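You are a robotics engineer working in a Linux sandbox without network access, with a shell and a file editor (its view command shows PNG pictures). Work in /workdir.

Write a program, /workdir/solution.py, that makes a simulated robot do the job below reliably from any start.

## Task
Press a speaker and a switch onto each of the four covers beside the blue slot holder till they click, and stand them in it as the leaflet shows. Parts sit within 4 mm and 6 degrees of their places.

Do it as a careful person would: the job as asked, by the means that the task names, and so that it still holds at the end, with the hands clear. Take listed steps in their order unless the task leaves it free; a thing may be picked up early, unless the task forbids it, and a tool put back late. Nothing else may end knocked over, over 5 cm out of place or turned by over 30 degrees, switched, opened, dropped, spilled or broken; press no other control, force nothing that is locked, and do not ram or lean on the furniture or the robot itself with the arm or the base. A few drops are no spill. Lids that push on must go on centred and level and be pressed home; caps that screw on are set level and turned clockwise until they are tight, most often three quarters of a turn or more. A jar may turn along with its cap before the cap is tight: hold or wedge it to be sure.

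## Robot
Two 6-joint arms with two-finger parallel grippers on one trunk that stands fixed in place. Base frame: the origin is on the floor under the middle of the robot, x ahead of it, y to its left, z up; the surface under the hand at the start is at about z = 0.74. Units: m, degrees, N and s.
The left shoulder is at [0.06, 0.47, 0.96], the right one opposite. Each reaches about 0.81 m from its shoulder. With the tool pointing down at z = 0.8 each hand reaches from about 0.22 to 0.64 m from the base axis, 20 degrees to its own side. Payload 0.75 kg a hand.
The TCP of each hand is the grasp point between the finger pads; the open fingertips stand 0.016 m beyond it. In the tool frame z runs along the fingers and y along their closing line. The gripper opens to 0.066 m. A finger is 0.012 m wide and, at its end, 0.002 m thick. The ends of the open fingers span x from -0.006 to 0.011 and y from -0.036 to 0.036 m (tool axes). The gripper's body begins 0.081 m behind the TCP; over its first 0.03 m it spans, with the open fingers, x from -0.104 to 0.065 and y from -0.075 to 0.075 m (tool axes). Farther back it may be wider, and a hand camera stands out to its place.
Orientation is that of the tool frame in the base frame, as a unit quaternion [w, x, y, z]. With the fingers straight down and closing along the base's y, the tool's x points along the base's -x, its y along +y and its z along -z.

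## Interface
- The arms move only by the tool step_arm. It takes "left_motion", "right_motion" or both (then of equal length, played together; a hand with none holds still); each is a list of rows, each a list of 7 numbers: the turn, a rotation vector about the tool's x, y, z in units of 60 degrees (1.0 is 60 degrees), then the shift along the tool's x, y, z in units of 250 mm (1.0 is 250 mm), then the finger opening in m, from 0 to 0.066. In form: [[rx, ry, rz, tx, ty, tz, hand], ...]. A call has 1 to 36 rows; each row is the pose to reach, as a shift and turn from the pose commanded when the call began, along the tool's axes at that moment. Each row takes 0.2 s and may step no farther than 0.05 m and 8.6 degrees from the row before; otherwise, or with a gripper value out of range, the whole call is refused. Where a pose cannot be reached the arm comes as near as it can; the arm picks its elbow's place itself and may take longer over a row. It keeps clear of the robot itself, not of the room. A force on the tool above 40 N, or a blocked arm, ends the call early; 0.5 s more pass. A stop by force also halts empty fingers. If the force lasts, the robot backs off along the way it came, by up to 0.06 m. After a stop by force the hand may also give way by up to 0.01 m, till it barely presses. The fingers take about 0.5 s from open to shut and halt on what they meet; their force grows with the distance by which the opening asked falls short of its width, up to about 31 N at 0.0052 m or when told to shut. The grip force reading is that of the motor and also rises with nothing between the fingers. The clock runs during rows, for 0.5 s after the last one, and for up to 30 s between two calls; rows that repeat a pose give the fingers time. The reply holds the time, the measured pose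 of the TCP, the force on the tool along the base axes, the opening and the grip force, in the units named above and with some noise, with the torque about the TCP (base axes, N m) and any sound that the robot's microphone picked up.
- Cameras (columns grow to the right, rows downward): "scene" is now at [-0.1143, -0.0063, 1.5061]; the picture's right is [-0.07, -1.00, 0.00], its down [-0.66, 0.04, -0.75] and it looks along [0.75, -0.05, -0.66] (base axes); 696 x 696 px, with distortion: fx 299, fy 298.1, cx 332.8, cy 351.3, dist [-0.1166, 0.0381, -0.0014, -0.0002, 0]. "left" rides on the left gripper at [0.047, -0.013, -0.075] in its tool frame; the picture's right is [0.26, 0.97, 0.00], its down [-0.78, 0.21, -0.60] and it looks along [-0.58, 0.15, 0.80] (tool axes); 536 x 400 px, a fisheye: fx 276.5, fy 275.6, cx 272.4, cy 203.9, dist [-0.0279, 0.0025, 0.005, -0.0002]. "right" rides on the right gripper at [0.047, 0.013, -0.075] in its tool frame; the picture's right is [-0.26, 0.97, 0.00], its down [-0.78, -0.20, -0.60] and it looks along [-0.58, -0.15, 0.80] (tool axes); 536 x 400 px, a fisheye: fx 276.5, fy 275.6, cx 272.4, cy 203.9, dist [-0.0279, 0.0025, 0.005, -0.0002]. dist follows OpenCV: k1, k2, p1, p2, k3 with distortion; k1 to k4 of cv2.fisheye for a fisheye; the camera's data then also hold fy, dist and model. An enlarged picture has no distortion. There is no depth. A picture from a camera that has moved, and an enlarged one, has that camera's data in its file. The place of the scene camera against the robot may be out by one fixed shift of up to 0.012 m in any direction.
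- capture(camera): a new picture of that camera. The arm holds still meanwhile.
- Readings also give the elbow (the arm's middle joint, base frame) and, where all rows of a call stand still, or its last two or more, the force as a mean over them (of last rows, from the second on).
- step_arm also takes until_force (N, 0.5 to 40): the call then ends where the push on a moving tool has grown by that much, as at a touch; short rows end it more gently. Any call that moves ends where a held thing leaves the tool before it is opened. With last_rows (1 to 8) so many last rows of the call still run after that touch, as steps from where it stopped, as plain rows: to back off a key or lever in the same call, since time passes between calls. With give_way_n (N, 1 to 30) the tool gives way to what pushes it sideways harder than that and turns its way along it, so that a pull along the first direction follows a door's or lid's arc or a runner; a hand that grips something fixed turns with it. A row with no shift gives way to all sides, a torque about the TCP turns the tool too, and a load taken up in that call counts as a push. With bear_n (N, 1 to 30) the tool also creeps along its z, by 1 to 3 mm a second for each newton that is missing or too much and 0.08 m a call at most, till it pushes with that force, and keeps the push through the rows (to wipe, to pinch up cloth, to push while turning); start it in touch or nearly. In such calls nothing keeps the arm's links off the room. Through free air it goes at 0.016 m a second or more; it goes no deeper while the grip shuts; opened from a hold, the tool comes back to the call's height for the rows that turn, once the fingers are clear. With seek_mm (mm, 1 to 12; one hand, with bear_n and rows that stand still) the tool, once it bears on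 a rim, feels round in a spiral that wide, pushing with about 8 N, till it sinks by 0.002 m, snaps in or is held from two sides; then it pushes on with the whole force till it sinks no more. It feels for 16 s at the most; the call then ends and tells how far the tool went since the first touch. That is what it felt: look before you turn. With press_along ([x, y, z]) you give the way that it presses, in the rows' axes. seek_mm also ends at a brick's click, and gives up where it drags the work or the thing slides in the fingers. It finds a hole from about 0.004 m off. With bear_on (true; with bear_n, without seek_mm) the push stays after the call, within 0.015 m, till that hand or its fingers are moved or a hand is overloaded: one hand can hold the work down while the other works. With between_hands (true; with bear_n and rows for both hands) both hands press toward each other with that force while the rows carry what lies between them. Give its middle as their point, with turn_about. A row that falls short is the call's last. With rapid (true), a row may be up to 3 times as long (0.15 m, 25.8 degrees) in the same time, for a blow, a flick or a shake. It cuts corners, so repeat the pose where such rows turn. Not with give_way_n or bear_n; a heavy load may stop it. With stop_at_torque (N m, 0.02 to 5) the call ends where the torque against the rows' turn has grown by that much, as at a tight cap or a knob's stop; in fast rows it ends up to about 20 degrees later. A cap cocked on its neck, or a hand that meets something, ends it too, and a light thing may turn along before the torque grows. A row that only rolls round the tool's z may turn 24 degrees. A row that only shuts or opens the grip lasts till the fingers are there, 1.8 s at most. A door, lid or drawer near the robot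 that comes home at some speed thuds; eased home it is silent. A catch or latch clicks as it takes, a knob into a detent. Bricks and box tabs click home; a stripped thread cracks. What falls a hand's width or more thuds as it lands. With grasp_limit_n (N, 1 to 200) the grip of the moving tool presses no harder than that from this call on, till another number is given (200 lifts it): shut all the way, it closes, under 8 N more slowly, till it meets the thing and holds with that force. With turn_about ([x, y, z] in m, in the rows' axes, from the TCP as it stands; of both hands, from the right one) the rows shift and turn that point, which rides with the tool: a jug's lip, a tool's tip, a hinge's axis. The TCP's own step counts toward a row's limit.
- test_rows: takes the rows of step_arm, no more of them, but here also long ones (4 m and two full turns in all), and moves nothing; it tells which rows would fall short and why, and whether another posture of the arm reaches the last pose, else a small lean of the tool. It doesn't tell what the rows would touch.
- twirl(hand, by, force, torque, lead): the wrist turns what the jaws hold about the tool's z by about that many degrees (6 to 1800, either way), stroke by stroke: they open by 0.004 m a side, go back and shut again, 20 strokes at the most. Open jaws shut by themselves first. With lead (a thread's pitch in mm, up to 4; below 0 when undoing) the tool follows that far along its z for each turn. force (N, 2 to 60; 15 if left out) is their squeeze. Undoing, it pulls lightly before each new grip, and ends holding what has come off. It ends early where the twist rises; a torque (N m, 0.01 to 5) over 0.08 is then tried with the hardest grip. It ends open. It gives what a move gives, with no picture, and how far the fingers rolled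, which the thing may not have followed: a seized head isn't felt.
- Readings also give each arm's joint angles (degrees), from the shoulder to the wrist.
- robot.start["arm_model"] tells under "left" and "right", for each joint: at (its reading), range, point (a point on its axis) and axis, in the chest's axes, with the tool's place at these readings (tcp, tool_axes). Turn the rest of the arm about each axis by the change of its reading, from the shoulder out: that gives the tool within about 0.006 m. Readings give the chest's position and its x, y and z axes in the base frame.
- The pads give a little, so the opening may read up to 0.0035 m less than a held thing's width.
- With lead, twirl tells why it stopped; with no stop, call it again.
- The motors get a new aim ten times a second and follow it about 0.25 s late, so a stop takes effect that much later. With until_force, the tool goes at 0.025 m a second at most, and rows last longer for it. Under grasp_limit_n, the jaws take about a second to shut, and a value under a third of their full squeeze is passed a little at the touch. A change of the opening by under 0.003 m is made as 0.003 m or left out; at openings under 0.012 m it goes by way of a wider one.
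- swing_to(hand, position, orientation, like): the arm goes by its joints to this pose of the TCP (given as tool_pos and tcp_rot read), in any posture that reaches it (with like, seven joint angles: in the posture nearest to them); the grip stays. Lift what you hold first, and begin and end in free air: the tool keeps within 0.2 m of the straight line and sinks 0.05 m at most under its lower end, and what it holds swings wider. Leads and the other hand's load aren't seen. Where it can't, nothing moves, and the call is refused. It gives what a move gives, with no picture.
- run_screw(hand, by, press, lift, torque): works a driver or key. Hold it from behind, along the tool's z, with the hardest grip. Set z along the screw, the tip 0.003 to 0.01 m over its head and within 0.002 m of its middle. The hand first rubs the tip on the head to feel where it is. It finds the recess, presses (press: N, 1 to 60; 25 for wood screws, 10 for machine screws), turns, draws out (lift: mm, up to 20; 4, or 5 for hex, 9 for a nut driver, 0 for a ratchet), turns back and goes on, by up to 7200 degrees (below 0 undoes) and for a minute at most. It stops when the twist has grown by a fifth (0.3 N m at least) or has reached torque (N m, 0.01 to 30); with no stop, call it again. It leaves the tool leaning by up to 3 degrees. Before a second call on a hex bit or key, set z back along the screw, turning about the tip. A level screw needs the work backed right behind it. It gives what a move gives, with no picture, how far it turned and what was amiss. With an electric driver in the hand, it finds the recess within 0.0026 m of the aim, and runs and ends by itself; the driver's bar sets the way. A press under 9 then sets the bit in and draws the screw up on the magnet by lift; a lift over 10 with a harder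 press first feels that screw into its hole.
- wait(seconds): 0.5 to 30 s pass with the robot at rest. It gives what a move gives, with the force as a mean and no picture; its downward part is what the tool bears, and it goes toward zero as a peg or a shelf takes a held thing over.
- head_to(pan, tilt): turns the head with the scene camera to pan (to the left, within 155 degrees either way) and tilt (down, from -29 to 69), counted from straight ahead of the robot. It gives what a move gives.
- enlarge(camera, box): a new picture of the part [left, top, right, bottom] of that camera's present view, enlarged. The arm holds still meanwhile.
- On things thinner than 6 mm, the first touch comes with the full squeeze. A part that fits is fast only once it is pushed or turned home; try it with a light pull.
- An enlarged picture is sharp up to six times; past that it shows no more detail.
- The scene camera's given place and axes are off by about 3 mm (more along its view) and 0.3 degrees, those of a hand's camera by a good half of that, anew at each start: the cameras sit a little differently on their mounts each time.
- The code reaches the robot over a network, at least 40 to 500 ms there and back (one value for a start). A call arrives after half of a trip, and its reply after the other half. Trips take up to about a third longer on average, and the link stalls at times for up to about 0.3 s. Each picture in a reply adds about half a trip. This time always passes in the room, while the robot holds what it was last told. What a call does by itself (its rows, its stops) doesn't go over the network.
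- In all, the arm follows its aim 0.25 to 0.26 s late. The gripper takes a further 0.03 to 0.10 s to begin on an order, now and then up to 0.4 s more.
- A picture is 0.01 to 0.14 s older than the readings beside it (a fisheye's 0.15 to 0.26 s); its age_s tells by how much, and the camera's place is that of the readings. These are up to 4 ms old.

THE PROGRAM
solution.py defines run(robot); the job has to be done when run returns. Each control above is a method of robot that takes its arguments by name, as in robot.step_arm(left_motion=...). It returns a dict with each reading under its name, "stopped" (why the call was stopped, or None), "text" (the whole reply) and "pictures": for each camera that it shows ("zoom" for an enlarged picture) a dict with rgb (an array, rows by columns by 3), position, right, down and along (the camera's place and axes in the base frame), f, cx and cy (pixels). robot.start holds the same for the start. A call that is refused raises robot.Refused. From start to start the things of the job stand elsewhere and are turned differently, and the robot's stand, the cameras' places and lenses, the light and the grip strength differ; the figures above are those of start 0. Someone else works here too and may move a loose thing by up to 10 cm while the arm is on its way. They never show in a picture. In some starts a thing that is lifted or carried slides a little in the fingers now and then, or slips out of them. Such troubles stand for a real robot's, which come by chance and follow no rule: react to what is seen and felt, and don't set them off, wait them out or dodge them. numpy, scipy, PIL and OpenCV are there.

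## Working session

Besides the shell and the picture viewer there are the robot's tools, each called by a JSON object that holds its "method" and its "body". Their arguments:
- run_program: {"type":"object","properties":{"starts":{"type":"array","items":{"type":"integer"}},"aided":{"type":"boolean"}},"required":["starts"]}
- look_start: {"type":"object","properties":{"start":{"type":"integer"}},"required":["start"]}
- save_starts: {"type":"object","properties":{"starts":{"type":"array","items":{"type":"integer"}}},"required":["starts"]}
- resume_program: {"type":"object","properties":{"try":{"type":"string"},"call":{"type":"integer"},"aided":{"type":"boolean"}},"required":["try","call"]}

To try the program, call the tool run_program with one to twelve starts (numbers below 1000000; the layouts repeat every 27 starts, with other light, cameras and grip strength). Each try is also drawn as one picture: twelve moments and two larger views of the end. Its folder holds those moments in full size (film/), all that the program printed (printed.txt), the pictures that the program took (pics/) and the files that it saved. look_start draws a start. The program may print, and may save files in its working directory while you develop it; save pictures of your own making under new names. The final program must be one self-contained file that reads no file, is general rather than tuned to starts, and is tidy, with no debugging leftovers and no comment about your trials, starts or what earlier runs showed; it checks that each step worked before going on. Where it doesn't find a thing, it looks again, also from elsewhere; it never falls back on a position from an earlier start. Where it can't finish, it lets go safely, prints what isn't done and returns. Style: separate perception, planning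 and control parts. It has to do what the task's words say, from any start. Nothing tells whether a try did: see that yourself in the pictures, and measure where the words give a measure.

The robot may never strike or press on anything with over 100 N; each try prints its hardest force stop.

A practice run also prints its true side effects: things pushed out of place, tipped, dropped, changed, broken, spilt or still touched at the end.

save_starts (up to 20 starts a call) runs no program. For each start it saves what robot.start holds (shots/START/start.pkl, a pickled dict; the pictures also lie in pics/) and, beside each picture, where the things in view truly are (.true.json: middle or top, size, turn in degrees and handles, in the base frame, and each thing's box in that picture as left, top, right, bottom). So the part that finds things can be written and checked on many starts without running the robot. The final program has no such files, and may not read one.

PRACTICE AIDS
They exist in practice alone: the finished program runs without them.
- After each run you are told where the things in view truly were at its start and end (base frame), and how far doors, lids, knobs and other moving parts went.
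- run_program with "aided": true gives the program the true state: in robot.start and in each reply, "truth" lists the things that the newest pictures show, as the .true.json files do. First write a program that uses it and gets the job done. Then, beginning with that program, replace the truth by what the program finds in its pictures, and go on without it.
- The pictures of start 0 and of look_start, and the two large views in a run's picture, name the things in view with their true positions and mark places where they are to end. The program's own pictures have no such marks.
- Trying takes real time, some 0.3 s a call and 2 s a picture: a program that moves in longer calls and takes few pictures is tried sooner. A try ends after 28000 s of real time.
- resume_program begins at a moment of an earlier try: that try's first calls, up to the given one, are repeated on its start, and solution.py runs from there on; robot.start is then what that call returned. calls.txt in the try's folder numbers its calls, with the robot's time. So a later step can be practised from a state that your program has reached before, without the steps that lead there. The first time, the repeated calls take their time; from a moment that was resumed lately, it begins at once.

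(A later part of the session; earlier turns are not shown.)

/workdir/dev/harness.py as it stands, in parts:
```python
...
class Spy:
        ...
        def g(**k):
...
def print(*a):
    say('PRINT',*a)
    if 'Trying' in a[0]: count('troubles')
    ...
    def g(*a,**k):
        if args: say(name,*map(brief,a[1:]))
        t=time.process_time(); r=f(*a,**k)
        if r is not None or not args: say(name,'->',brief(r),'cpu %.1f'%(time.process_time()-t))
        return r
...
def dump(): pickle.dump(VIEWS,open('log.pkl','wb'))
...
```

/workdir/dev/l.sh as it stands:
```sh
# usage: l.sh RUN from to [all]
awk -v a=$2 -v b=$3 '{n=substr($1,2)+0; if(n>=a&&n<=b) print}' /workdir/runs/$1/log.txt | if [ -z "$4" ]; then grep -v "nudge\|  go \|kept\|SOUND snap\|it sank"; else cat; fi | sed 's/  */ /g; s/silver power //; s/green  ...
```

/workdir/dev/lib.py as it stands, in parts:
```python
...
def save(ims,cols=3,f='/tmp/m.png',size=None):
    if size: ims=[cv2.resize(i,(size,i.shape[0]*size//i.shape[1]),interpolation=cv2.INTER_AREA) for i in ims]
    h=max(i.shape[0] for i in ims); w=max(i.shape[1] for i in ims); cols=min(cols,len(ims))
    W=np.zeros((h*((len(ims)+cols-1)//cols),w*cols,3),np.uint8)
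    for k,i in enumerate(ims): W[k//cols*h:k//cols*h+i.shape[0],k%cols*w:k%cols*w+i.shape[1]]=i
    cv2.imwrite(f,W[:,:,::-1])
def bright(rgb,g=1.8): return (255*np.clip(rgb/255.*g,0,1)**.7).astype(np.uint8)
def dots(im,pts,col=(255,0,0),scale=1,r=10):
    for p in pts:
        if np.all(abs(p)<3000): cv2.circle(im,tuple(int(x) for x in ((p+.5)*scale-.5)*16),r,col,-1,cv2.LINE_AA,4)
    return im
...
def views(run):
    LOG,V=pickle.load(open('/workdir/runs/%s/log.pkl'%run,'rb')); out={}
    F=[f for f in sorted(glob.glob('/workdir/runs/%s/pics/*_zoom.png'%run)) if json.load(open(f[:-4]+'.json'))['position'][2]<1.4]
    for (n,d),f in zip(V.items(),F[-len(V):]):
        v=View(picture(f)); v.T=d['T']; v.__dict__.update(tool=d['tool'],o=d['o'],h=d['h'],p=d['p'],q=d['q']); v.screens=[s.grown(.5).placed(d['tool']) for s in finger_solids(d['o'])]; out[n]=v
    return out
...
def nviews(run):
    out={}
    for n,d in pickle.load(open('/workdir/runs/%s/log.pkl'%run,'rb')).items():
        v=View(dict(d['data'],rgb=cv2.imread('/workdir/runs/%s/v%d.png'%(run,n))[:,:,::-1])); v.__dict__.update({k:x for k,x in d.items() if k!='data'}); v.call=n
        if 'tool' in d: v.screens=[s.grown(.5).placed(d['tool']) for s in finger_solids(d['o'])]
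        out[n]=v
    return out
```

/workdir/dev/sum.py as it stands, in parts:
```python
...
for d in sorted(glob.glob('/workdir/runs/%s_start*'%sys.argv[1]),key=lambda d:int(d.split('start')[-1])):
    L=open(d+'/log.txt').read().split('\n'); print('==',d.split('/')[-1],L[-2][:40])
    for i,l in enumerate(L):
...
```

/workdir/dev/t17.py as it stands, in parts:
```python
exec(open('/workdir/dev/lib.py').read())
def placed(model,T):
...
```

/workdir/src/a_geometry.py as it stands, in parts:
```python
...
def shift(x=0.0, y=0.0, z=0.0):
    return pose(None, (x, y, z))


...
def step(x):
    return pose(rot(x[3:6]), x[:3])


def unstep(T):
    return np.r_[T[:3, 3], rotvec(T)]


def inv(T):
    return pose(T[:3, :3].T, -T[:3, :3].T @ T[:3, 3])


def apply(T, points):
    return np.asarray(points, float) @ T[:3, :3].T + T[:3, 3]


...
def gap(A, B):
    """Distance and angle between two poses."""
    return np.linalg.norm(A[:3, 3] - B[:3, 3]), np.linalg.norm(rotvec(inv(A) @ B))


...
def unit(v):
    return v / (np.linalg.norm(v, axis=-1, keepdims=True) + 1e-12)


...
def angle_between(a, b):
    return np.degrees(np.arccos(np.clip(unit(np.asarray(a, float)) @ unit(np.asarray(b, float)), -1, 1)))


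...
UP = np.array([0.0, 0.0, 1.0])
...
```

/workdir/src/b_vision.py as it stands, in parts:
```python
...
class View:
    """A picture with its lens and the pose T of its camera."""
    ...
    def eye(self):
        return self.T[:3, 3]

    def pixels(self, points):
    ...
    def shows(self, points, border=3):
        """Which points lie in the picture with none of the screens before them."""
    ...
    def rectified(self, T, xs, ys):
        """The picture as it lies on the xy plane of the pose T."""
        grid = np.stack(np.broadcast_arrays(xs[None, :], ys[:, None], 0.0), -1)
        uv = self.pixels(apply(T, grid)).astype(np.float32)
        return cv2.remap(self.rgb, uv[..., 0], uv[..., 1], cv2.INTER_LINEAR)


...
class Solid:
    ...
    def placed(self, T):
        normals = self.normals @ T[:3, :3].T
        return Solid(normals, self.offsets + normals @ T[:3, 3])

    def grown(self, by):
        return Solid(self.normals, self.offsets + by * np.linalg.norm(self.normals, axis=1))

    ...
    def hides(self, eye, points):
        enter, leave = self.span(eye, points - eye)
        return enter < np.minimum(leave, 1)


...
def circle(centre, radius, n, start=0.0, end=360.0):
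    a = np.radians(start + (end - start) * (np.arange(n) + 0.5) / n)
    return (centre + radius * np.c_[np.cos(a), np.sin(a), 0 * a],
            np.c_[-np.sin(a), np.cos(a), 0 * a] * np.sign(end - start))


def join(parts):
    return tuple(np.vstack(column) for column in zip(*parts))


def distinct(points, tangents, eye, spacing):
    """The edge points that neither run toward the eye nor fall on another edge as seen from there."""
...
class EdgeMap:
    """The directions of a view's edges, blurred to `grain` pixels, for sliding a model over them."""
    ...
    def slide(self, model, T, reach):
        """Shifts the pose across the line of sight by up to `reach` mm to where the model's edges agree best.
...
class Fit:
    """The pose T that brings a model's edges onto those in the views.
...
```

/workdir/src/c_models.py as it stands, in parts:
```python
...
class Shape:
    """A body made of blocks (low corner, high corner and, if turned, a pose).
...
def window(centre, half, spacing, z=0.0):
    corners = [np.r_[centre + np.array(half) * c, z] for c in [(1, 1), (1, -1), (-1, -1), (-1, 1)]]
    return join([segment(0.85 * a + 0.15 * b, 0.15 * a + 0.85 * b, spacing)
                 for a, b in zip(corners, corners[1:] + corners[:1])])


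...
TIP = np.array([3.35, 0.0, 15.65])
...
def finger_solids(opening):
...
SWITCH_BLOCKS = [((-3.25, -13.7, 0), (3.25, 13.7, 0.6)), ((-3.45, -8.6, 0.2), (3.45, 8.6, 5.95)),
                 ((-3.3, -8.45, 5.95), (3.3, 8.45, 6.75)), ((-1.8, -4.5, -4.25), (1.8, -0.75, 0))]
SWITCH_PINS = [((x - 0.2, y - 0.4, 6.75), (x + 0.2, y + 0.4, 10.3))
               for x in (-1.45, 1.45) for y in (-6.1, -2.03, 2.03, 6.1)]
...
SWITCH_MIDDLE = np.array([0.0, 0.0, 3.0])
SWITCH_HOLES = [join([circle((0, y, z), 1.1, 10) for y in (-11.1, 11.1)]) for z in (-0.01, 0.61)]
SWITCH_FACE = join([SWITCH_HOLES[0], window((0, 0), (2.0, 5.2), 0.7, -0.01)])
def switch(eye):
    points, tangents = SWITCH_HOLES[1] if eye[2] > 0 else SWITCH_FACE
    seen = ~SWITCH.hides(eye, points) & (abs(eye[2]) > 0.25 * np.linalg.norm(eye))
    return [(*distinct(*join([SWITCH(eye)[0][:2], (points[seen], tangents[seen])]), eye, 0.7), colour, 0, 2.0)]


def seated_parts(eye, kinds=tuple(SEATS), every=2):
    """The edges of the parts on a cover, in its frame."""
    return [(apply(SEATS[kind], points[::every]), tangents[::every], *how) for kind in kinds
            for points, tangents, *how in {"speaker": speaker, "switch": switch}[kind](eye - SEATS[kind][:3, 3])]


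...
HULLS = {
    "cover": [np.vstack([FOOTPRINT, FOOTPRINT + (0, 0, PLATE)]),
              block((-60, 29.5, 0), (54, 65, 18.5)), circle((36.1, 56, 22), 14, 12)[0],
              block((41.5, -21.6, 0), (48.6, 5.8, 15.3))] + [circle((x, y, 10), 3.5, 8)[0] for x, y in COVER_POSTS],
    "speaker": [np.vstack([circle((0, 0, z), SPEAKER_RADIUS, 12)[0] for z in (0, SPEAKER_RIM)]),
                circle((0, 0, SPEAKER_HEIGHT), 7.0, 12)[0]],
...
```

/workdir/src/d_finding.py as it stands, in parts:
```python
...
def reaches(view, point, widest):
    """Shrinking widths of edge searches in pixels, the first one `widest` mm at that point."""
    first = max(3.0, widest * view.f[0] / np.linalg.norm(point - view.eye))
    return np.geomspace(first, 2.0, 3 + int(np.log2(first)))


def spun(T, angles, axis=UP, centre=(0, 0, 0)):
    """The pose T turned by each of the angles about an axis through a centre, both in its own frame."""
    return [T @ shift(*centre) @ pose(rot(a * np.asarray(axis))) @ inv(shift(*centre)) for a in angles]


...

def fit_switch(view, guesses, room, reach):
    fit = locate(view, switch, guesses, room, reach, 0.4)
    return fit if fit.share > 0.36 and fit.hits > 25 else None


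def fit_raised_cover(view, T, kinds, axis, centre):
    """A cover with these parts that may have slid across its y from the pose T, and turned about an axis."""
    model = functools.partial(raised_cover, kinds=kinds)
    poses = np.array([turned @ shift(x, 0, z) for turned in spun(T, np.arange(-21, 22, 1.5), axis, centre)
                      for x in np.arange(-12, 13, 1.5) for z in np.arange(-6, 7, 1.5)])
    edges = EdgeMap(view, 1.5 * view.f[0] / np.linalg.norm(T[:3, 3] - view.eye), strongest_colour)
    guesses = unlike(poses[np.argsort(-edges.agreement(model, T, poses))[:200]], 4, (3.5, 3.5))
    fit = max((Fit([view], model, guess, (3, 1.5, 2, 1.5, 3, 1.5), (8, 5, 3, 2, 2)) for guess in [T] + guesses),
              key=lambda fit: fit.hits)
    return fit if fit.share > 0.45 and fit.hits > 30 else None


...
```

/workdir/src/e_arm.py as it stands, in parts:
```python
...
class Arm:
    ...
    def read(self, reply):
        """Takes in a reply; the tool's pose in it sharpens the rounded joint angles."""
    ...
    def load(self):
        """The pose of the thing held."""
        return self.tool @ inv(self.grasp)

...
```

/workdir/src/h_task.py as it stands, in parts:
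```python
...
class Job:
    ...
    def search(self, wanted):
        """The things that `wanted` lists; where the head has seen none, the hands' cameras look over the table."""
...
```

View /tmp/m.png

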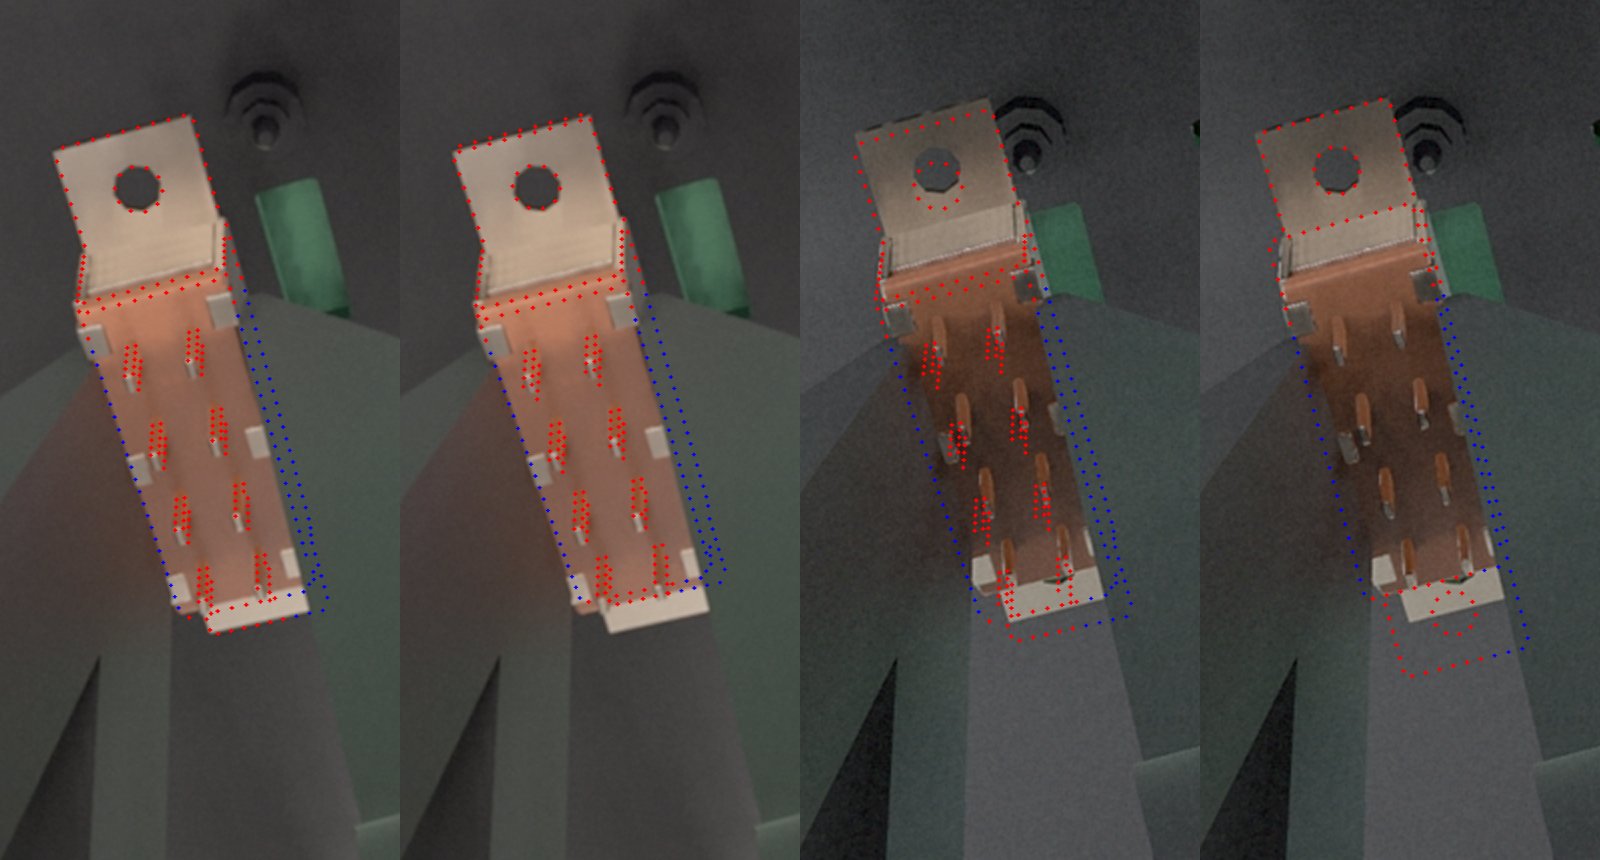

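```bash
cd /workdir && ls runs | tr '\n' ' '; cat > dev/collect.py <<'E'
exec(open('/workdir/dev/lib.py').read())
import re
D=[]
for d in sorted(glob.glob('/workdir/runs/0[2-9]*')):
    run=d.split('/')[-1]
    try: L=pickle.load(open(d+'/log.pkl','rb')); txt=open(d+'/log.txt').read()
    except Exception: continue
    if not isinstance(L,dict): continue
    k=0
    for n,x in L.items():
        if x.get('fits') and x['fits'][-1][0]=='switch' and 'o' in x and (x['o']<7.5 or 25.5<x['o']<27.6):
            m=re.search(r'\[%d \d+s\]\s+TRUE (.*)'%n,txt); k+=1
            if k<12: D.append((run,n,x,m and re.sub(' +',' ',m[1])))
pickle.dump(D,open('/tmp/inhand.pkl','wb'))
for run,n,x,t in D: print(run,n,x['h'],round(x['o'],1),t)
E
python3 dev/collect.py | cut -c1-100
```

```text
002_start0 003_start0 004_start0 005_start1 005_start2 005_start3 005_start4 006_start0 006_start27 006_start54 006_start81 007_start0 007_start27 007_start54 007_start81 008_start0 008_start1 008_start2 008_start27 008_start3 008_start4 009_start1 009_start4 010_start0 010_start1 010_start2 010_start3 010_start4 010_start5 010_start6 010_start7 010_start8 010_start9 011_start0 012_start0 013_start0 013_start27 014_start1 014_start11 014_start14 014_start17 014_start19 014_start5 014_start6 014_start8 015_start27 016_start27 017_start27 018_start27 019_start27 020_start27 021_start27 022_start27 023_start27 024_start27 025_start27 026_start27 027_start0 027_start2 028_start0 028_start2 029_start0 030_start0 031_start0 032_start0 032_start1 032_start2 032_start3 032_start4 032_start5 033_start1 033_start3 034_start0 030_start0 103 left 6.2 None
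030_start0 200 left 26.7 None
030_start0 202 left 26.7 None
030_start0 218 right 5.9 None
033_start1 59 right 26.7 silver power switch [335. -14. 790.] 105.00 90 [0.786, 0.794]
033_start1 128 left 6.0 silver power switch [368. -5. 794.] 91.00 1 [0.786, 0.801]
033_start1 219 left 26.7 silver power switch [295. 44. 790.] 86.00 90 [0.786, 0.793]
033_start1 221 left 26.7 silver power switch [375. 23. 798.] 91.00 45 [0.791, 0.806]
033_start1 237 right 6.0 silver power switch [353. -6. 792.] 90.00 1 [0.785, 0.8]
033_start1 409 left 26.7 silver power switch [297. 97. 791.] 105.00 90 [0.786, 0.796]
033_start1 411 left 26.7 silver power switch [373. 24. 794.] 98.00 45 [0.786, 0.803]
033_start1 425 right 6.0 silver power switch [352. 1. 791.] 90.00 3 [0.783, 0.799]
033_start1 429 right 6.0 silver power switch [352. 2. 812.] 90.00 3 [0.804, 0.82]
033_start1 482 right 6.0 silver power switch [ 482. -102. 792.] -93.00 17 [0.781, 0.803]
033_start1 525 right 6.0 silver power switch [476. -99. 792.] -59.00 17 [0.781, 0.803]
033_start3 89 left 26.8 silver power switch [311. 143. 790.] 115.00 90 [0.787, 0.794]
033_start3 91 left 26.8 silver power switch [370. 23. 828.] 89.00 43 [0.821, 0.836]
033_start3 108 right 5.9 silver power switch [379. 14. 787.] -81.00 2 [0.779, 0.794]
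033_start3 200 left 26.8 silver power switch [306. 200. 789.] 74.00 91 [0.785, 0.794]
033_start3 202 left 26.8 silver power switch [369. 23. 816.] 92.00 50 [0.808, 0.823]
033_start3 216 right 5.9 silver power switch [306. 19. 789.] -180.00 0 [0.782, 0.797]
033_start3 227 right 6.0 silver power switch [302. 16. 792.] -179.00 7 [0.783, 0.801]
033_start3 232 right 6.0 silver power switch [303. 16. 811.] -178.00 7 [0.802, 0.82]
033_start3 282 left 26.5 silver power switch [312. 252. 794.] 102.00 92 [0.787, 0.8]
033_start3 284 left 26.5 silver power switch [371. 24. 826.] 74.00 47 [0.816, 0.836]
033_start3 294 left 26.5 silver power switch [372. 25. 846.] 74.00 48 [0.837, 0.856]
```

```bash
cd /workdir && cat > dev/t20.py <<'E'
exec(open('/workdir/dev/lib.py').read())
D=pickle.load(open('/tmp/inhand.pkl','rb'))
def mk(run,n,d):
    v=View(dict(d['data'],rgb=cv2.imread('/workdir/runs/%s/v%d.png'%(run,n))[:,:,::-1])); v.T=d['T']; v.screens=[s.grown(.5).placed(d['tool']) for s in finger_solids(d['o'])]; return v
BODY=Shape(SWITCH_BLOCKS,0.5)
def body(eye):
    points, tangents = SWITCH_HOLES[1] if eye[2] > 0 else SWITCH_FACE
    seen = ~BODY.hides(eye, points) & (abs(eye[2]) > 0.25 * np.linalg.norm(eye))
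    return [(*distinct(*join([BODY(eye)[0][:2], (points[seen], tangents[seen])]), eye, 0.5), colour, 0, 2.0)]
if __name__=='__main__':
  for run,n,d,t in D:
    if d['o']>8 or not t: continue
    v=mk(run,n,d); g=d['fits'][-1][2]; G=inv(g)@d['tool']; axis,centre=G[:3,1],apply(G,TIP-(0,0,3))
    print(run,n,'true tilt',t.split(']')[1].split()[1],'prior',round(angle_between(g[:3,2],UP),1))
    for model in (switch,body):
        E=EdgeMap(v,0.4*v.f[0]/np.linalg.norm(g[:3,3]-v.eye)); R=[]
        for a in range(-12,13,4):
            T=E.slide(model,spun(g,[a],axis,centre)[0],4)[1]
            f=Fit([v],model,T,(1.5,1.5,1.5,4,4,4),reaches(v,T[:3,3],0.8)); R.append('%d/%.2f/%.0f'%(f.hits,f.share,angle_between(f.T[:3,2],UP)))
        print('    ',model.__name__[:4],*R)
E
python3 dev/t20.py
```

```text
033_start1 128 true tilt 1 prior 0.5
     swit 34/0.40/12 118/0.56/4 104/0.50/3 138/0.64/1 125/0.59/4 125/0.59/4 89/0.44/10
     body 76/0.44/4 80/0.47/4 81/0.47/3 109/0.67/1 84/0.55/4 87/0.56/4 67/0.48/14
033_start1 237 true tilt 1 prior 0.3
     swit 82/0.41/8 90/0.44/7 118/0.63/2 119/0.63/1 87/0.45/5 91/0.47/7 90/0.47/7
     body 66/0.46/8 66/0.47/8 63/0.45/8 95/0.68/2 58/0.43/2 70/0.53/7 67/0.44/7
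033_start1 425 true tilt 3 prior 0.1
     swit 77/0.37/8 81/0.37/7 98/0.46/3 115/0.59/3 114/0.59/3 96/0.50/6 95/0.49/6
     body 65/0.40/9 79/0.48/9 70/0.45/7 105/0.64/3 73/0.47/3 83/0.56/6 82/0.55/6
033_start1 429 true tilt 3 prior 22.5
     swit 28/0.31/35 20/0.24/35 33/0.36/22 36/0.40/22 37/0.40/21 36/0.39/20 47/0.23/8
     body 37/0.29/38 36/0.28/34 56/0.38/22 42/0.30/19 55/0.39/22 48/0.34/15 52/0.32/11
033_start1 482 true tilt 17 prior 16.9
     swit 76/0.41/6 88/0.46/13 101/0.53/16 80/0.43/14 73/0.41/21 85/0.49/23 80/0.46/24
     body 82/0.55/6 77/0.51/7 87/0.56/14 98/0.66/18 71/0.46/21 72/0.51/24 65/0.46/25
033_start1 525 true tilt 17 prior 18.3
     swit 74/0.38/6 72/0.40/8 93/0.52/17 96/0.54/17 83/0.47/22 80/0.46/24 86/0.50/24
     body 89/0.59/6 89/0.62/8 86/0.65/18 87/0.65/18 76/0.57/22 73/0.54/25 59/0.43/28
033_start3 108 true tilt 2 prior 0.3
     swit 86/0.39/8 91/0.42/8 99/0.48/3 98/0.48/3 99/0.49/1 75/0.36/6 65/0.31/9
     body 61/0.37/10 80/0.51/8 85/0.51/4 92/0.55/4 83/0.51/2 71/0.48/6 72/0.48/7
033_start3 216 true tilt 0 prior 0.1
     swit 73/0.35/6 113/0.54/4 131/0.64/2 132/0.65/2 117/0.55/1 83/0.40/6 83/0.40/8
     body 69/0.43/8 75/0.49/7 93/0.58/2 96/0.60/2 97/0.61/2 78/0.54/6 77/0.53/7
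033_start3 227 true tilt 7 prior 0.2
     swit 98/0.46/8 138/0.66/8 111/0.52/3 123/0.57/1 122/0.56/1 105/0.50/1 61/0.31/9
     body 102/0.63/8 99/0.61/8 76/0.51/6 85/0.59/2 84/0.58/2 67/0.47/2 56/0.41/7
033_start3 232 true tilt 7 prior 1.3
     swit 87/0.41/8 136/0.65/8 137/0.66/8 115/0.54/4 108/0.51/1 95/0.45/1 100/0.48/3
     body 103/0.63/8 104/0.64/8 108/0.67/8 84/0.58/2 83/0.57/2 68/0.47/1 72/0.54/3
```

```bash
cd /workdir && python3 - <<'E'
s=open('src/d_finding.py').read()
s=s.replace('''def fit_raised_cover(''','''def fit_held_switch(view, T, axes, room):
    """A switch that may have slid in the fingers from the pose T, and turned about these axes of its own."""
    def refined(guess):
        return Fit([view], switch, guess, room, reaches(view, T[:3, 3], 0.8))

    edges, best = EdgeMap(view, 0.4 * view.f[0] / np.linalg.norm(T[:3, 3] - view.eye)), refined(T)
    deeper = [shift(*by * unit(T[:3, 3] - view.eye)) for by in (0, -3, 3)]
    for angles in (range(-24, 25, 4), (-8, -4, 0, 4, 8), (-2, 0, 2)):
        if best.share > 0.68:
            break
        guesses = [edges.slide(switch, D @ turned, 6) for D in deeper
                   for axis in axes for turned in spun(best.T, angles, axis, SWITCH_MIDDLE)]
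        guesses.sort(key=lambda guess: -guess[0] * len(switch(apply(inv(guess[1]), view.eye))[0][0]) ** 0.5)
        rival = max((refined(guess) for _, guess in guesses[:8]), key=lambda fit: fit.hits)
        best = rival if rival.hits > 1.06 * best.hits else best
    return best if best.share > 0.4 and best.hits > 70 else None


def fit_raised_cover(''',1)
open('src/d_finding.py','w').write(s)
E
cat > dev/t21.py <<'E'
__name__='x'; exec(open('/workdir/dev/t20.py').read())
rng=np.random.default_rng(0)
for run,n,d,t in D:
    if not t or n in (429,): continue
    v=mk(run,n,d); g=d['fits'][-1][2]; G=inv(g)@d['tool']; side=d['o']<8
    A,room=([(1,0,0)],(0.7,1.5,1.5,4,1.5,1.5)) if side else (np.eye(3),(1.5,1.5,1.5,4,4,4))
    t0=time.process_time(); f=fit_held_switch(v,g,A,room); t0=time.process_time()-t0
    if not f: print(run,n,'NONE'); continue
    out='%s %d %s true %s got %.0f %d/%.2f %s %.1fs |'%(run[4:],n,'S' if side else 'E',t.split(']')[1].split()[1],angle_between(f.T[:3,2],UP),f.hits,f.share,unstep(inv(g)@f.T).round().astype(int),t0)
    for k in range(3):
        P=f.T@step(np.r_[0,rng.normal(0,2,2),rng.normal(0,8),0,0] if side else np.r_[rng.normal(0,2),0,rng.normal(0,2),rng.normal(0,(3,9,6))])
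        h=fit_held_switch(v,P,A,room); out+=' %.1f/%.0f'%gap(h.T,f.T)+'(%d)'%h.hits if h else ' none'
    print(out)
E
python3 dev/t21.py | sed 's/  */ /g'
```

```text
start1 59 E true 90 got 90 176/0.68 [ 2 0 -1 -2 -1 2] 3.8s | 0.1/0(171) 0.1/0(175) 0.1/0(178)
start1 128 S true 1 got 1 140/0.65 [ 0 -2 3 -1 1 0] 2.2s | 0.1/0(141) 0.2/0(139) 0.2/0(136)
start1 219 E true 90 got 90 212/0.77 [ 2 0 -2 -1 -1 0] 2.2s | 0.1/0(210) 0.0/0(211) 0.0/0(212)
start1 221 E true 45 got 43 151/0.55 [0 0 0 0 2 0] 4.2s | 0.0/0(153) 0.3/0(152) 0.1/0(155)
start1 237 S true 1 got 2 122/0.65 [ 0 -3 -1 -1 1 0] 2.2s | 0.0/0(122) 0.0/0(119) 0.2/0(115)
start1 409 E true 90 got 90 213/0.75 [ 3 0 0 -3 0 6] 2.0s | 0.0/0(212) 0.0/0(210) 0.1/0(213)
start1 411 E true 45 got 44 195/0.67 [0 0 0 0 2 0] 4.1s | 0.0/0(197) 0.1/0(196) 0.0/0(196)
start1 425 S true 3 got 3 114/0.58 [ 0 -1 -3 -1 3 0] 2.2s | 1.5/2(120) 1.5/2(119) 0.2/0(115)
start1 482 S true 17 got 18 103/0.55 [ 0 -2 1 -1 2 1] 2.2s | 0.0/0(107) 0.0/0(111) 0.0/0(109)
start1 525 S true 17 got 17 107/0.58 [ 0 0 -1 2 1 1] 2.1s | 0.0/0(107) 0.0/0(105) 0.0/0(101)
start3 89 E true 90 got 90 189/0.80 [ 3 0 1 3 0 -1] 1.9s | 0.0/0(187) 0.0/0(187) 0.0/0(188)
start3 91 E true 43 got 43 183/0.74 [ 1 0 1 0 15 3] 1.7s | 0.1/0(184) 0.2/0(183) 0.3/1(185)
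start3 108 S true 2 got 3 103/0.50 [ 0 0 -3 -2 2 0] 1.9s | 1.7/1(110) 1.0/1(107) 1.7/1(110)
start3 200 E true 91 got 90 219/0.76 [ 2 0 0 -2 0 2] 1.8s | 0.1/0(219) 0.1/0(219) 0.0/0(220)
start3 202 E true 50 got 50 219/0.76 [0 0 0 0 0 1] 0.1s | 0.0/0(216) 0.1/0(207) 0.1/0(221)
start3 216 S true 0 got 2 132/0.65 [ 0 -1 -2 -1 1 0] 2.0s | 0.3/0(129) 0.2/0(128) 0.1/0(131)
start3 227 S true 7 got 6 130/0.63 [ 0 -1 -1 -6 1 0] 2.0s | 1.8/2(138) 1.7/2(138) 1.9/2(137)
start3 232 S true 7 got 8 140/0.67 [ 0 0 1 -7 2 0] 2.3s | 0.0/0(139) 0.1/0(140) 0.1/0(139)
start3 282 E true 92 got 92 143/0.69 [ 5 0 3 4 -2 -6] 1.8s | 0.8/6(170) 0.5/1(138) 0.7/6(170)
start3 284 E true 47 got 47 153/0.68 [ 3 0 0 1 8 -10] 3.5s | 2.8/23(110) 1.8/10(120) 0.0/0(154)
start3 294 E true 48 got 46 163/0.70 [ 2 0 1 1 14 -11] 2.5s | 0.0/0(163) 0.0/0(162) 0.1/0(164)
```

```bash
cd /workdir && cat > dev/t22.py <<'E'
__name__='x'; exec(open('/workdir/dev/t20.py').read())
import re
for run,n,d,t in D:
    if not t or n in (429,) or d['o']>8: continue
    v=mk(run,n,d); g=d['fits'][-1][2]
    f=fit_held_switch(v,g,[(1,0,0)],(0.7,1.5,1.5,4,1.5,1.5))
    L=pickle.load(open('/workdir/runs/%s/log.pkl'%run,'rb')); c=L.get(n+1); cz=c['fits'][-1][1][2,3]-740 if c and c['fits'] and c['fits'][-1][0]=='lying_cover' else np.nan
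    z=[float(a)*1000 for a in re.findall(r'0\.\d+',t.split('[')[2])]
    def mid(T): P=apply(T,np.vstack(HULLS['switch']))[:,2]; return (P.min()+P.max())/2
    free=Fit([v],switch,f.T,(9,9,9,9,9,9),(4,3,2,2))
    print(run,n,'prior %.1f fit %.1f free %.1f cover %.1f'%(mid(g)-np.mean(z),mid(f.T)-np.mean(z),mid(free.T)-np.mean(z),cz),f.hits,free.hits,np.sqrt(np.diag(free.covariance)))
E
python3 dev/t22.py | sed 's/  */ /g'
```

```text
033_start1 128 prior -2.8 fit 0.1 free 0.2 cover -0.2 140 138 [0.03 0.08 0.16 0.17 0.18 0.1 ]
033_start1 237 prior 0.1 fit -1.0 free -1.0 cover 0.7 122 120 [0.04 0.1 0.21 0.21 0.2 0.11]
033_start1 425 prior 3.2 fit -0.0 free -0.4 cover 0.7 114 116 [0.03 0.09 0.2 0.2 0.19 0.1 ]
033_start1 482 prior -0.3 fit 1.6 free 1.5 cover nan 103 106 [0.05 0.16 0.15 0.23 0.22 0.14]
033_start1 525 prior 1.4 fit 0.3 free 0.3 cover nan 107 104 [0.05 0.17 0.17 0.27 0.24 0.14]
033_start3 108 prior 2.9 fit -0.2 free -1.2 cover -0.2 103 105 [0.03 0.1 0.22 0.25 0.2 0.1 ]
033_start3 216 prior 0.2 fit -1.3 free -1.4 cover -0.4 132 132 [0.04 0.08 0.17 0.2 0.21 0.1 ]
033_start3 227 prior -1.4 fit -2.0 free -1.4 cover 1.1 130 135 [0.04 0.09 0.25 0.31 0.2 0.11]
033_start3 232 prior -1.2 fit -0.2 free -0.2 cover nan 140 138 [0.04 0.08 0.17 0.18 0.2 0.1 ]
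```

```bash
cd /workdir && python3 - <<'E'
s=open('src/d_finding.py').read()
a=s.index('def fit_switch('); b=s.index('def fit_raised_cover(')
s=s[:a]+'''def fit_switch(view, T, room, reach, axes, turned):
    """A switch that may have slid from the pose T, and turned by so many degrees about these axes of its own."""
    def refined(guess):
        return Fit([view], switch, guess, room, reaches(view, T[:3, 3], 0.8))

    edges, best = EdgeMap(view, 0.4 * view.f[0] / np.linalg.norm(T[:3, 3] - view.eye)), refined(T)
    deeper = [shift(*by * unit(T[:3, 3] - view.eye)) for by in (0, -3, 3)]
    for angles in (range(-turned, turned + 1, 4), range(-turned // 3, turned // 3 + 1, 2), (-2, 0, 2)):
        if best.share > 0.7:
            break
        guesses = [edges.slide(switch, D @ pose, reach) for D in deeper
                   for axis in axes for pose in spun(best.T, angles, axis, SWITCH_MIDDLE)]
        guesses.sort(key=lambda guess: -guess[0] * len(switch(apply(inv(guess[1]), view.eye))[0][0]) ** 0.5)
        rival = max((refined(guess) for _, guess in guesses[:8]), key=lambda fit: fit.hits)
        best = rival if rival.hits > 1.04 * best.hits else best
    return best if best.share > 0.4 and best.hits > 60 else None


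'''+s[b:]
s=s.replace("D @ pose, reach) for D in deeper\n                   for axis in axes for pose in spun","D @ guess, reach) for D in deeper\n                   for axis in axes for guess in spun")
open('src/d_finding.py','w').write(s)
E
cat > dev/t23.py <<'E'
exec(open('/workdir/dev/lib.py').read())
import re
for run in ('033_start1','033_start3'):
    V=nviews(run); txt=open('/workdir/runs/%s/log.txt'%run).read()
    for n,v in V.items():
        if n<530 and getattr(v,'fits',None) and v.fits[-1][0]=='switch' and v.h!='scene' and (19<v.o<21 or 31<v.o<36):
            m,T,g=v.fits[-1]; old=re.search(r'fit %d switch (\S+ \d+)'%n,txt)[1]; t0=time.process_time()
            f=fit_switch(v,g,(2,2,2,3,3,3),6,np.eye(3),4)
            print(run[4:],n,round(v.o),old,'->',f and '%.2f %d'%(f.share,f.hits),f and unstep(inv(T)@f.T).round(1),'%.1fs'%(time.process_time()-t0))
E
python3 dev/t23.py | sed 's/  */ /g'
```

```text
start1 49 35 0.67 191 -> 0.69 197 [-0. -0. -0. -0. 0.1 0. ] 2.6s
start1 51 35 0.66 196 -> 0.66 196 [ 0. 0. 0. -0. -0. 0.] 2.8s
start1 118 20 0.58 168 -> 0.58 169 [ 0. -0. 0. -0. -0. -0.] 2.5s
start1 120 20 0.39 109 -> 0.46 135 [ 0.3 -0.2 0.5 -2.4 -3. -0.9] 2.6s
start1 208 35 0.66 196 -> 0.66 196 [ 0. -0. 0. -0. -0. 0.] 2.5s
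start1 210 35 0.64 189 -> 0.65 191 [ 0. -0. 0. 0. -0.1 -0. ] 2.8s
start1 223 20 0.53 149 -> 0.56 162 [-0.1 -0.3 -0.9 -0.4 0. 0.1] 2.3s
start1 225 20 0.49 140 -> 0.50 143 [-0. -0. -0.1 -0. 0.1 -0. ] 2.6s
start1 338 35 0.75 228 -> 0.75 230 [ 0.1 0. -0.1 -0. 0. -0. ] 0.8s
start1 340 35 0.80 202 -> 0.80 201 [ 0. 0. -0. -0. 0. -0.] 0.1s
start1 376 35 0.81 155 -> 0.81 154 [-0.2 -0. -0. 0. -0. -0.3] 0.8s
start1 378 35 0.55 109 -> 0.69 140 [-0.3 0. -0.2 0. -2.4 -3. ] 2.2s
start1 400 35 0.78 235 -> 0.79 188 [-0. 0. -0. 0.1 0. -0.3] 0.0s
start1 402 35 0.69 201 -> 0.69 202 [-0. 0. -0. 0. -0. -0.] 2.8s
start1 413 20 0.53 158 -> 0.56 165 [-0.2 -0.5 -1.3 -0.4 0.3 0.3] 2.5s
start1 415 20 0.45 128 -> 0.47 134 [-0.1 -0.2 -0.4 -0.2 0.3 0. ] 2.6s
start1 473 20 0.56 126 -> 0.58 130 [-0. -0.1 0.1 -0.1 0. -0. ] 2.2s
start1 475 20 0.38 96 -> 0.46 121 [-0.6 -1.6 1.5 -1.7 2.4 1.3] 2.3s
start1 515 20 0.53 132 -> 0.56 139 [-0.6 -3.8 4. -5.2 2.1 0.6] 2.2s
start1 517 20 0.51 133 -> 0.51 135 [-0.1 -0.4 0.4 -0.4 -0. -0.2] 2.6s
start3 78 35 0.62 123 -> 0.72 157 [-0.6 -0. 0.3 0. 5.9 -0.4] 0.8s
start3 80 35 0.70 208 -> 0.69 205 [ 0. -0. 0. -0. -0. 0.] 2.8s
start3 93 20 0.53 148 -> 0.55 152 [ 0. 0.2 0.4 0.2 -0. -0. ] 2.4s
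start3 95 20 0.48 138 -> 0.49 142 [ 0. 0.2 0.4 0.2 0.1 -0. ] 2.7s
start3 191 35 0.79 185 -> 0.79 185 [ 0. -0. 0. -0. -0. -0.] 0.0s
start3 193 35 0.70 164 -> 0.70 163 [ 0. -0. 0. 0. -0. -0.] 2.4s
start3 204 20 0.51 142 -> 0.53 146 [ 0. 0. 0.1 -0. -0.1 0. ] 2.4s
start3 206 20 0.44 116 -> 0.44 116 [-0. 0. 0. -0. 0. 0.] 2.6s
start3 273 35 0.72 157 -> 0.72 157 [-0.1 0. -0. -0. -0. 0.2] 0.7s
start3 275 35 0.72 159 -> 0.73 162 [ 0.2 -0.1 0.1 -0.2 0.5 0.7] 0.1s
start3 286 20 0.10 27 -> None None 2.2s
```

```bash
cd /workdir && cat > /tmp/a.py <<'E'
exec(open('/workdir/dev/lib.py').read())
ims=[]
for run,n in (('033_start1',415),('033_start3',95),('033_start1',120)):
    v=nviews(run)[n]; m,T,g=v.fits[-1]; P=fit_switch(v,g,(2,2,2,3,3,3),6,np.eye(3),4).T
    k=2.2
    im=cv2.resize(bright(v.rgb,1.1),None,fx=k,fy=k,interpolation=cv2.INTER_CUBIC)
    for Q,*_ in switch(apply(inv(P),v.eye)):
        Q=apply(P,Q); s=v.shows(Q); dots(im,v.pixels(Q[s]),(0,0,255),k,r=22)
    c=(v.pixels(apply(P,(0,0,4)))*k).astype(int); ims.append(im[max(0,c[1]-380):c[1]+380,max(0,c[0]-240):c[0]+240])
    print(apply(inv(P),v.eye))
save(ims,4)
E
python3 /tmp/a.py; sh dev/l.sh 033_start1 416 420 all
```

```text
[ 12.8   46.2  105.77]
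[14.39 43.7  97.46]
[ 14.91 -47.39 106.21]
[416 754s] go right [372. 11. 806.] err [-0.3 -1.3 -2.4] [-0.4 -0.2 0. ] q [ 48. 42. 90. 67. 34. -13.]
[417 755s] nudge right [0.2 3.4 0.4] left [-0.4 -0.7 0. ] F [-5.7 -5.9 2.6]
[418 756s] nudge right [-0.5 0.8 -1.5] left [-0.1 0.1 -0. ] F [-4.6 -6.5 2.7]
[419 757s] grip right (0, 200) -> 6.00
[420 758s] grip left (38,) -> 37.50
```

View /tmp/m.png

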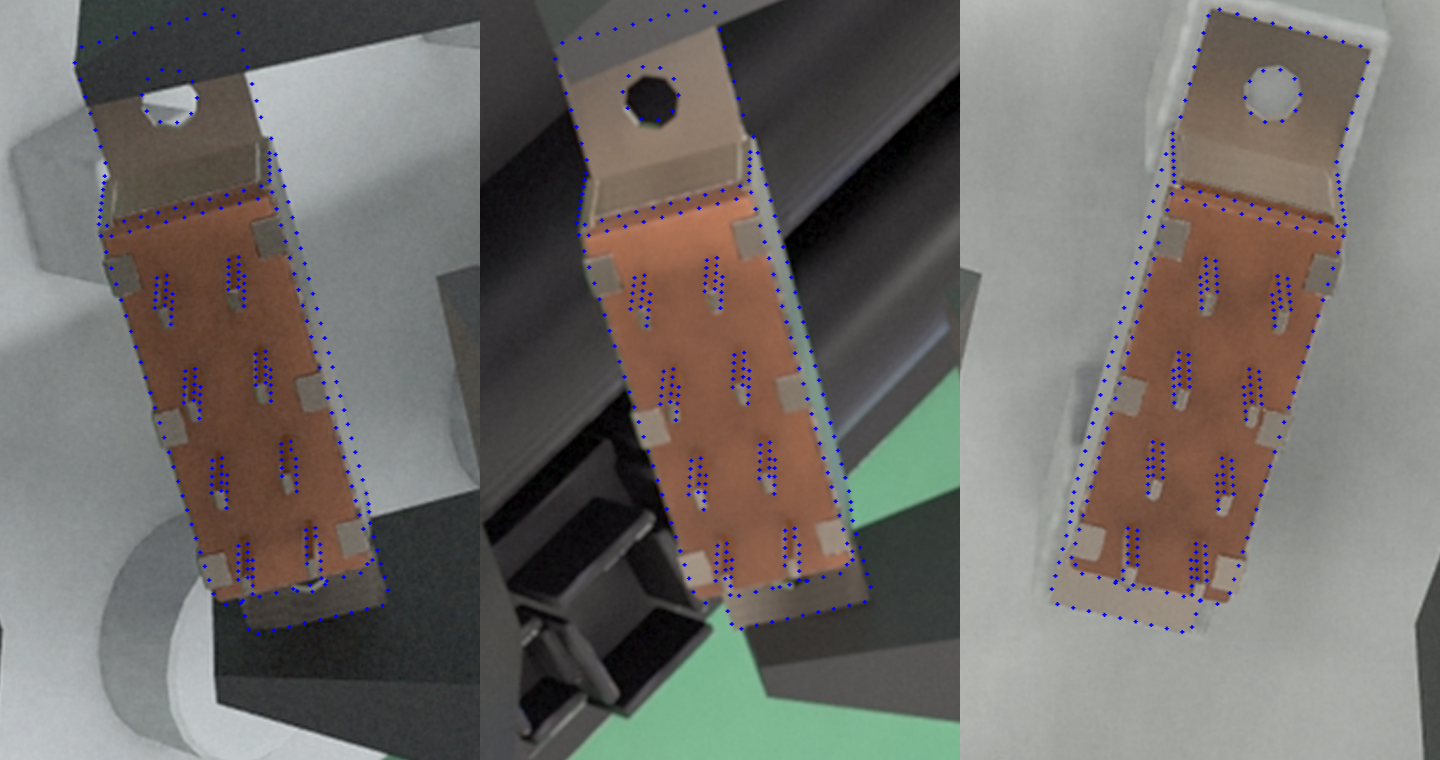

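```bash
cd /workdir && cat > /tmp/a.py <<'E'
exec(open('/workdir/dev/lib.py').read())
ims=[]
for run,n in (('033_start1',120),('033_start3',95),('033_start1',128),('033_start3',232)):
    v=nviews(run)[n]; m,T,g=v.fits[-1]; P=(fit_switch(v,g,(2,2,2,3,3,3),6,np.eye(3),4) if v.o>8 else fit_switch(v,g,(0.7,1.5,1.5,4,1.5,1.5),6,[(1,0,0)],24)).T
    for z in (7.0,10.3):
        xs=np.arange(-4.5,4.5,1/20); ys=np.arange(-10,10,1/20)
        im=bright(v.rectified(P@shift(z=z),xs,ys),1.2)
        for x in range(-4,5):
            for y in range(-9,10): dots(im,[np.array([(x+4.5)*20,(y+10)*20])],(0,0,255) if x and y else (0,255,0),r=14)
        ims.append(im)
save(ims,8); im=cv2.imread('/tmp/m.png'); cv2.imwrite('/tmp/m.png',im)
E
python3 /tmp/a.py; grep -A12 '"silver power switch"' shots/0/pics/000_scene.true.json | tr -d ' \n' | cut -c1-400
```

```text
{"time_s":0.0,"things":[{"name":"baresafecover","centre":[0.399,-0.056,0.749],"size":[0.125,0.15,0.018],"yaw":-87.0,"tilt":0,"foot_top_z":[0.74,0.759],"box":[320,404,368,451]},{"name":"baresafecover","centre":[0.402,-0.232,0.749],"size":[0.125,0.15,0.018],"yaw":-159.0,"tilt":0,"foot_top_z":[0.74,0.759],"box":[370,399,431,448]},{"name":"baresafecover","centre":[0.603,-0.055,0.749],"size":[0.125,0.1
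```

View /tmp/m.png

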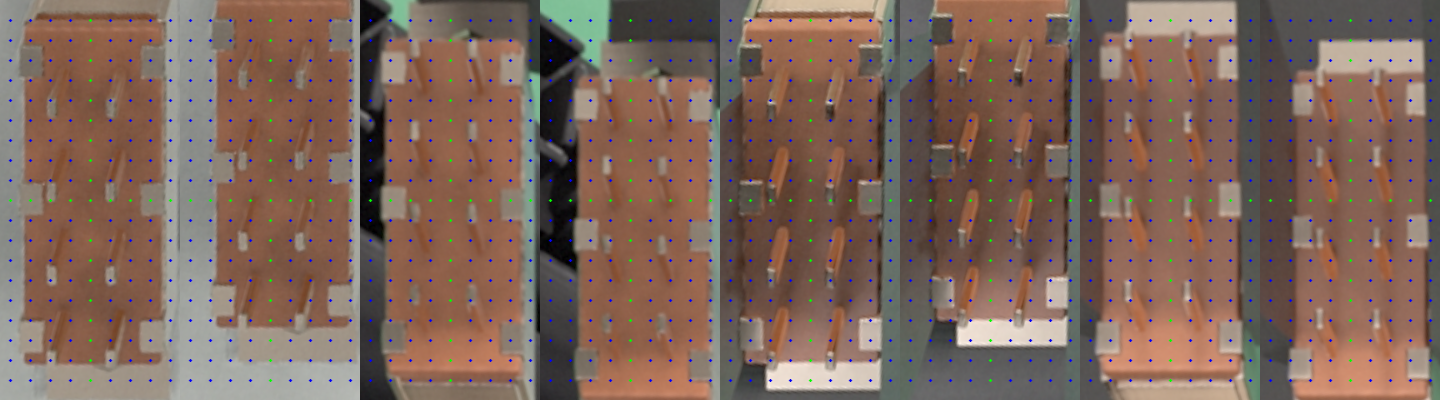

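```bash
cd /workdir && python3 - <<'E'
s=open('src/c_models.py').read()
a=s.index('SWITCH_PINS ='); b=s.index('def seated_parts')
s=s[:a]+'''SWITCH_PIN_TIPS = np.array([(x, y, 10.3) for x in (-1.45, 1.45) for y in (-6.1, -2.03, 2.03, 6.1)])
SWITCH = Shape(SWITCH_BLOCKS + [(tip - (0.2, 0.4, 3.55), tip + (0.2, 0.4, 0)) for tip in SWITCH_PIN_TIPS], 0.7)
SWITCH_BODY = Shape(SWITCH_BLOCKS, 0.7)
SWITCH_KNOB = np.array([0.0, -2.7, -2.8])
SWITCH_MIDDLE = np.array([0.0, 0.0, 3.0])
SWITCH_HOLES = [join([circle((0, y, z), 1.1, 10) for y in (-11.1, 11.1)]) for z in (-0.01, 0.61)]
SWITCH_FACE = join([SWITCH_HOLES[0], window((0, 0), (2.0, 5.2), 0.7, -0.01)])
SWITCH_BACK = join([SWITCH_HOLES[1]] + [window(tip[:2], (0.2, 0.4), 0.7, 10.31) for tip in SWITCH_PIN_TIPS]
                   + [window((x, y), (0.52, 0.8), 0.5, 7.0) for x in (-2.97, 2.97) for y in (-6.85, 0, 6.85)])


def switch(eye):
    """Seen from steeply above, the pins' sides don't show against the copper between them."""
    rise = unit(eye)[2]
    points, tangents = SWITCH_BACK if rise > 0 else SWITCH_FACE
    seen = ~SWITCH.hides(eye, points) & (abs(rise) > 0.25) & ((points[:, 2] < 1) | (rise > 0.6))
    body = (SWITCH_BODY if rise > 0.8 else SWITCH)(eye)[0][:2]
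    return [(*distinct(*join([body, (points[seen], tangents[seen])]), eye, 0.7), colour, 0, 2.0)]


'''+s[b:]
open('src/c_models.py','w').write(s)
E
sed -i 's/f=fit_held_switch(v,g,\[(1,0,0)\],(0.7,1.5,1.5,4,1.5,1.5))/f=fit_switch(v,g,(0.7,1.5,1.5,4,1.5,1.5),6,[(1,0,0)],24)/; s/f.hits,free.hits,np.sqrt(np.diag(free.covariance))/f.hits,round(f.share,2),"tilt",t.split("]")[1].split()[1],round(angle_between(f.T[:3,2],UP),1)/' dev/t22.py; python3 dev/t22.py;  python3 dev/t23.py | sed 's/  */ /g' | grep " 20 "
```

```text
033_start1 128 prior -2.8 fit -0.3 free -0.2 cover -0.2 111 0.7 tilt 1 1.6
033_start1 237 prior 0.1 fit -0.8 free -0.9 cover 0.7 91 0.69 tilt 1 1.6
033_start1 425 prior 3.2 fit -0.2 free -0.4 cover 0.7 90 0.67 tilt 3 3.1
033_start1 482 prior -0.3 fit 1.6 free 1.5 cover nan 124 0.55 tilt 17 17.7
033_start1 525 prior 1.4 fit 1.3 free 1.3 cover nan 126 0.57 tilt 17 17.8
033_start3 108 prior 2.9 fit 0.0 free 0.0 cover -0.2 85 0.61 tilt 2 2.1
033_start3 216 prior 0.2 fit -0.1 free -0.5 cover -0.4 86 0.62 tilt 0 0.3
033_start3 227 prior -1.4 fit 0.2 free 0.4 cover 1.1 86 0.63 tilt 7 7.7
033_start3 232 prior -1.2 fit 0.2 free 0.3 cover nan 95 0.69 tilt 7 7.7
start1 118 20 0.58 168 -> 0.62 144 [ 0. -0.1 0.3 -0.3 -0.1 -0. ] 1.9s
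start1 120 20 0.39 109 -> 0.57 133 [ 0.3 -0.2 0.4 -2.3 -2.9 -0.9] 2.0s
start1 223 20 0.53 149 -> 0.62 140 [-0.1 -0.4 -1.3 -0.3 -0.1 0.3] 1.6s
start1 225 20 0.49 140 -> 0.53 121 [-0.1 -0.3 -0.7 -0.7 0.3 0.1] 1.8s
start1 413 20 0.53 158 -> 0.56 134 [-0.2 -0.5 -1.3 -0.4 0.3 0.3] 1.7s
start1 415 20 0.45 128 -> 0.49 112 [-0.2 -0.7 -1.5 -1. 0.5 0.2] 1.9s
start1 473 20 0.56 126 -> 0.56 149 [-0. -0.3 0.3 -0.3 0. 0. ] 2.4s
start1 475 20 0.38 96 -> 0.47 146 [-0.5 -0.8 0.8 -1.1 1.7 1.4] 2.6s
start1 515 20 0.53 132 -> 0.55 171 [-0.4 -0.5 0.5 -0.6 2. 1.2] 2.4s
start1 517 20 0.51 133 -> 0.47 150 [ 0.1 0.4 -0.3 0.5 -0.5 0.2] 2.6s
start3 93 20 0.53 148 -> 0.56 127 [-0. 0. -0.2 0.2 0.2 0.1] 1.6s
start3 95 20 0.48 138 -> 0.52 120 [-0.2 -0.5 -1. -0.8 0.9 0.3] 1.8s
start3 204 20 0.51 142 -> 0.54 118 [ 0.1 0.5 1. 1. -0. 0.1] 1.7s
start3 206 20 0.44 116 -> 0.50 108 [ 0. 0.2 0.3 0.2 0.1 -0.1] 1.8s
start3 286 20 0.10 27 -> 0.41 83 [ 5.8 -2.3 0.9 -0.3 0.2 -5.7] 1.6s
```

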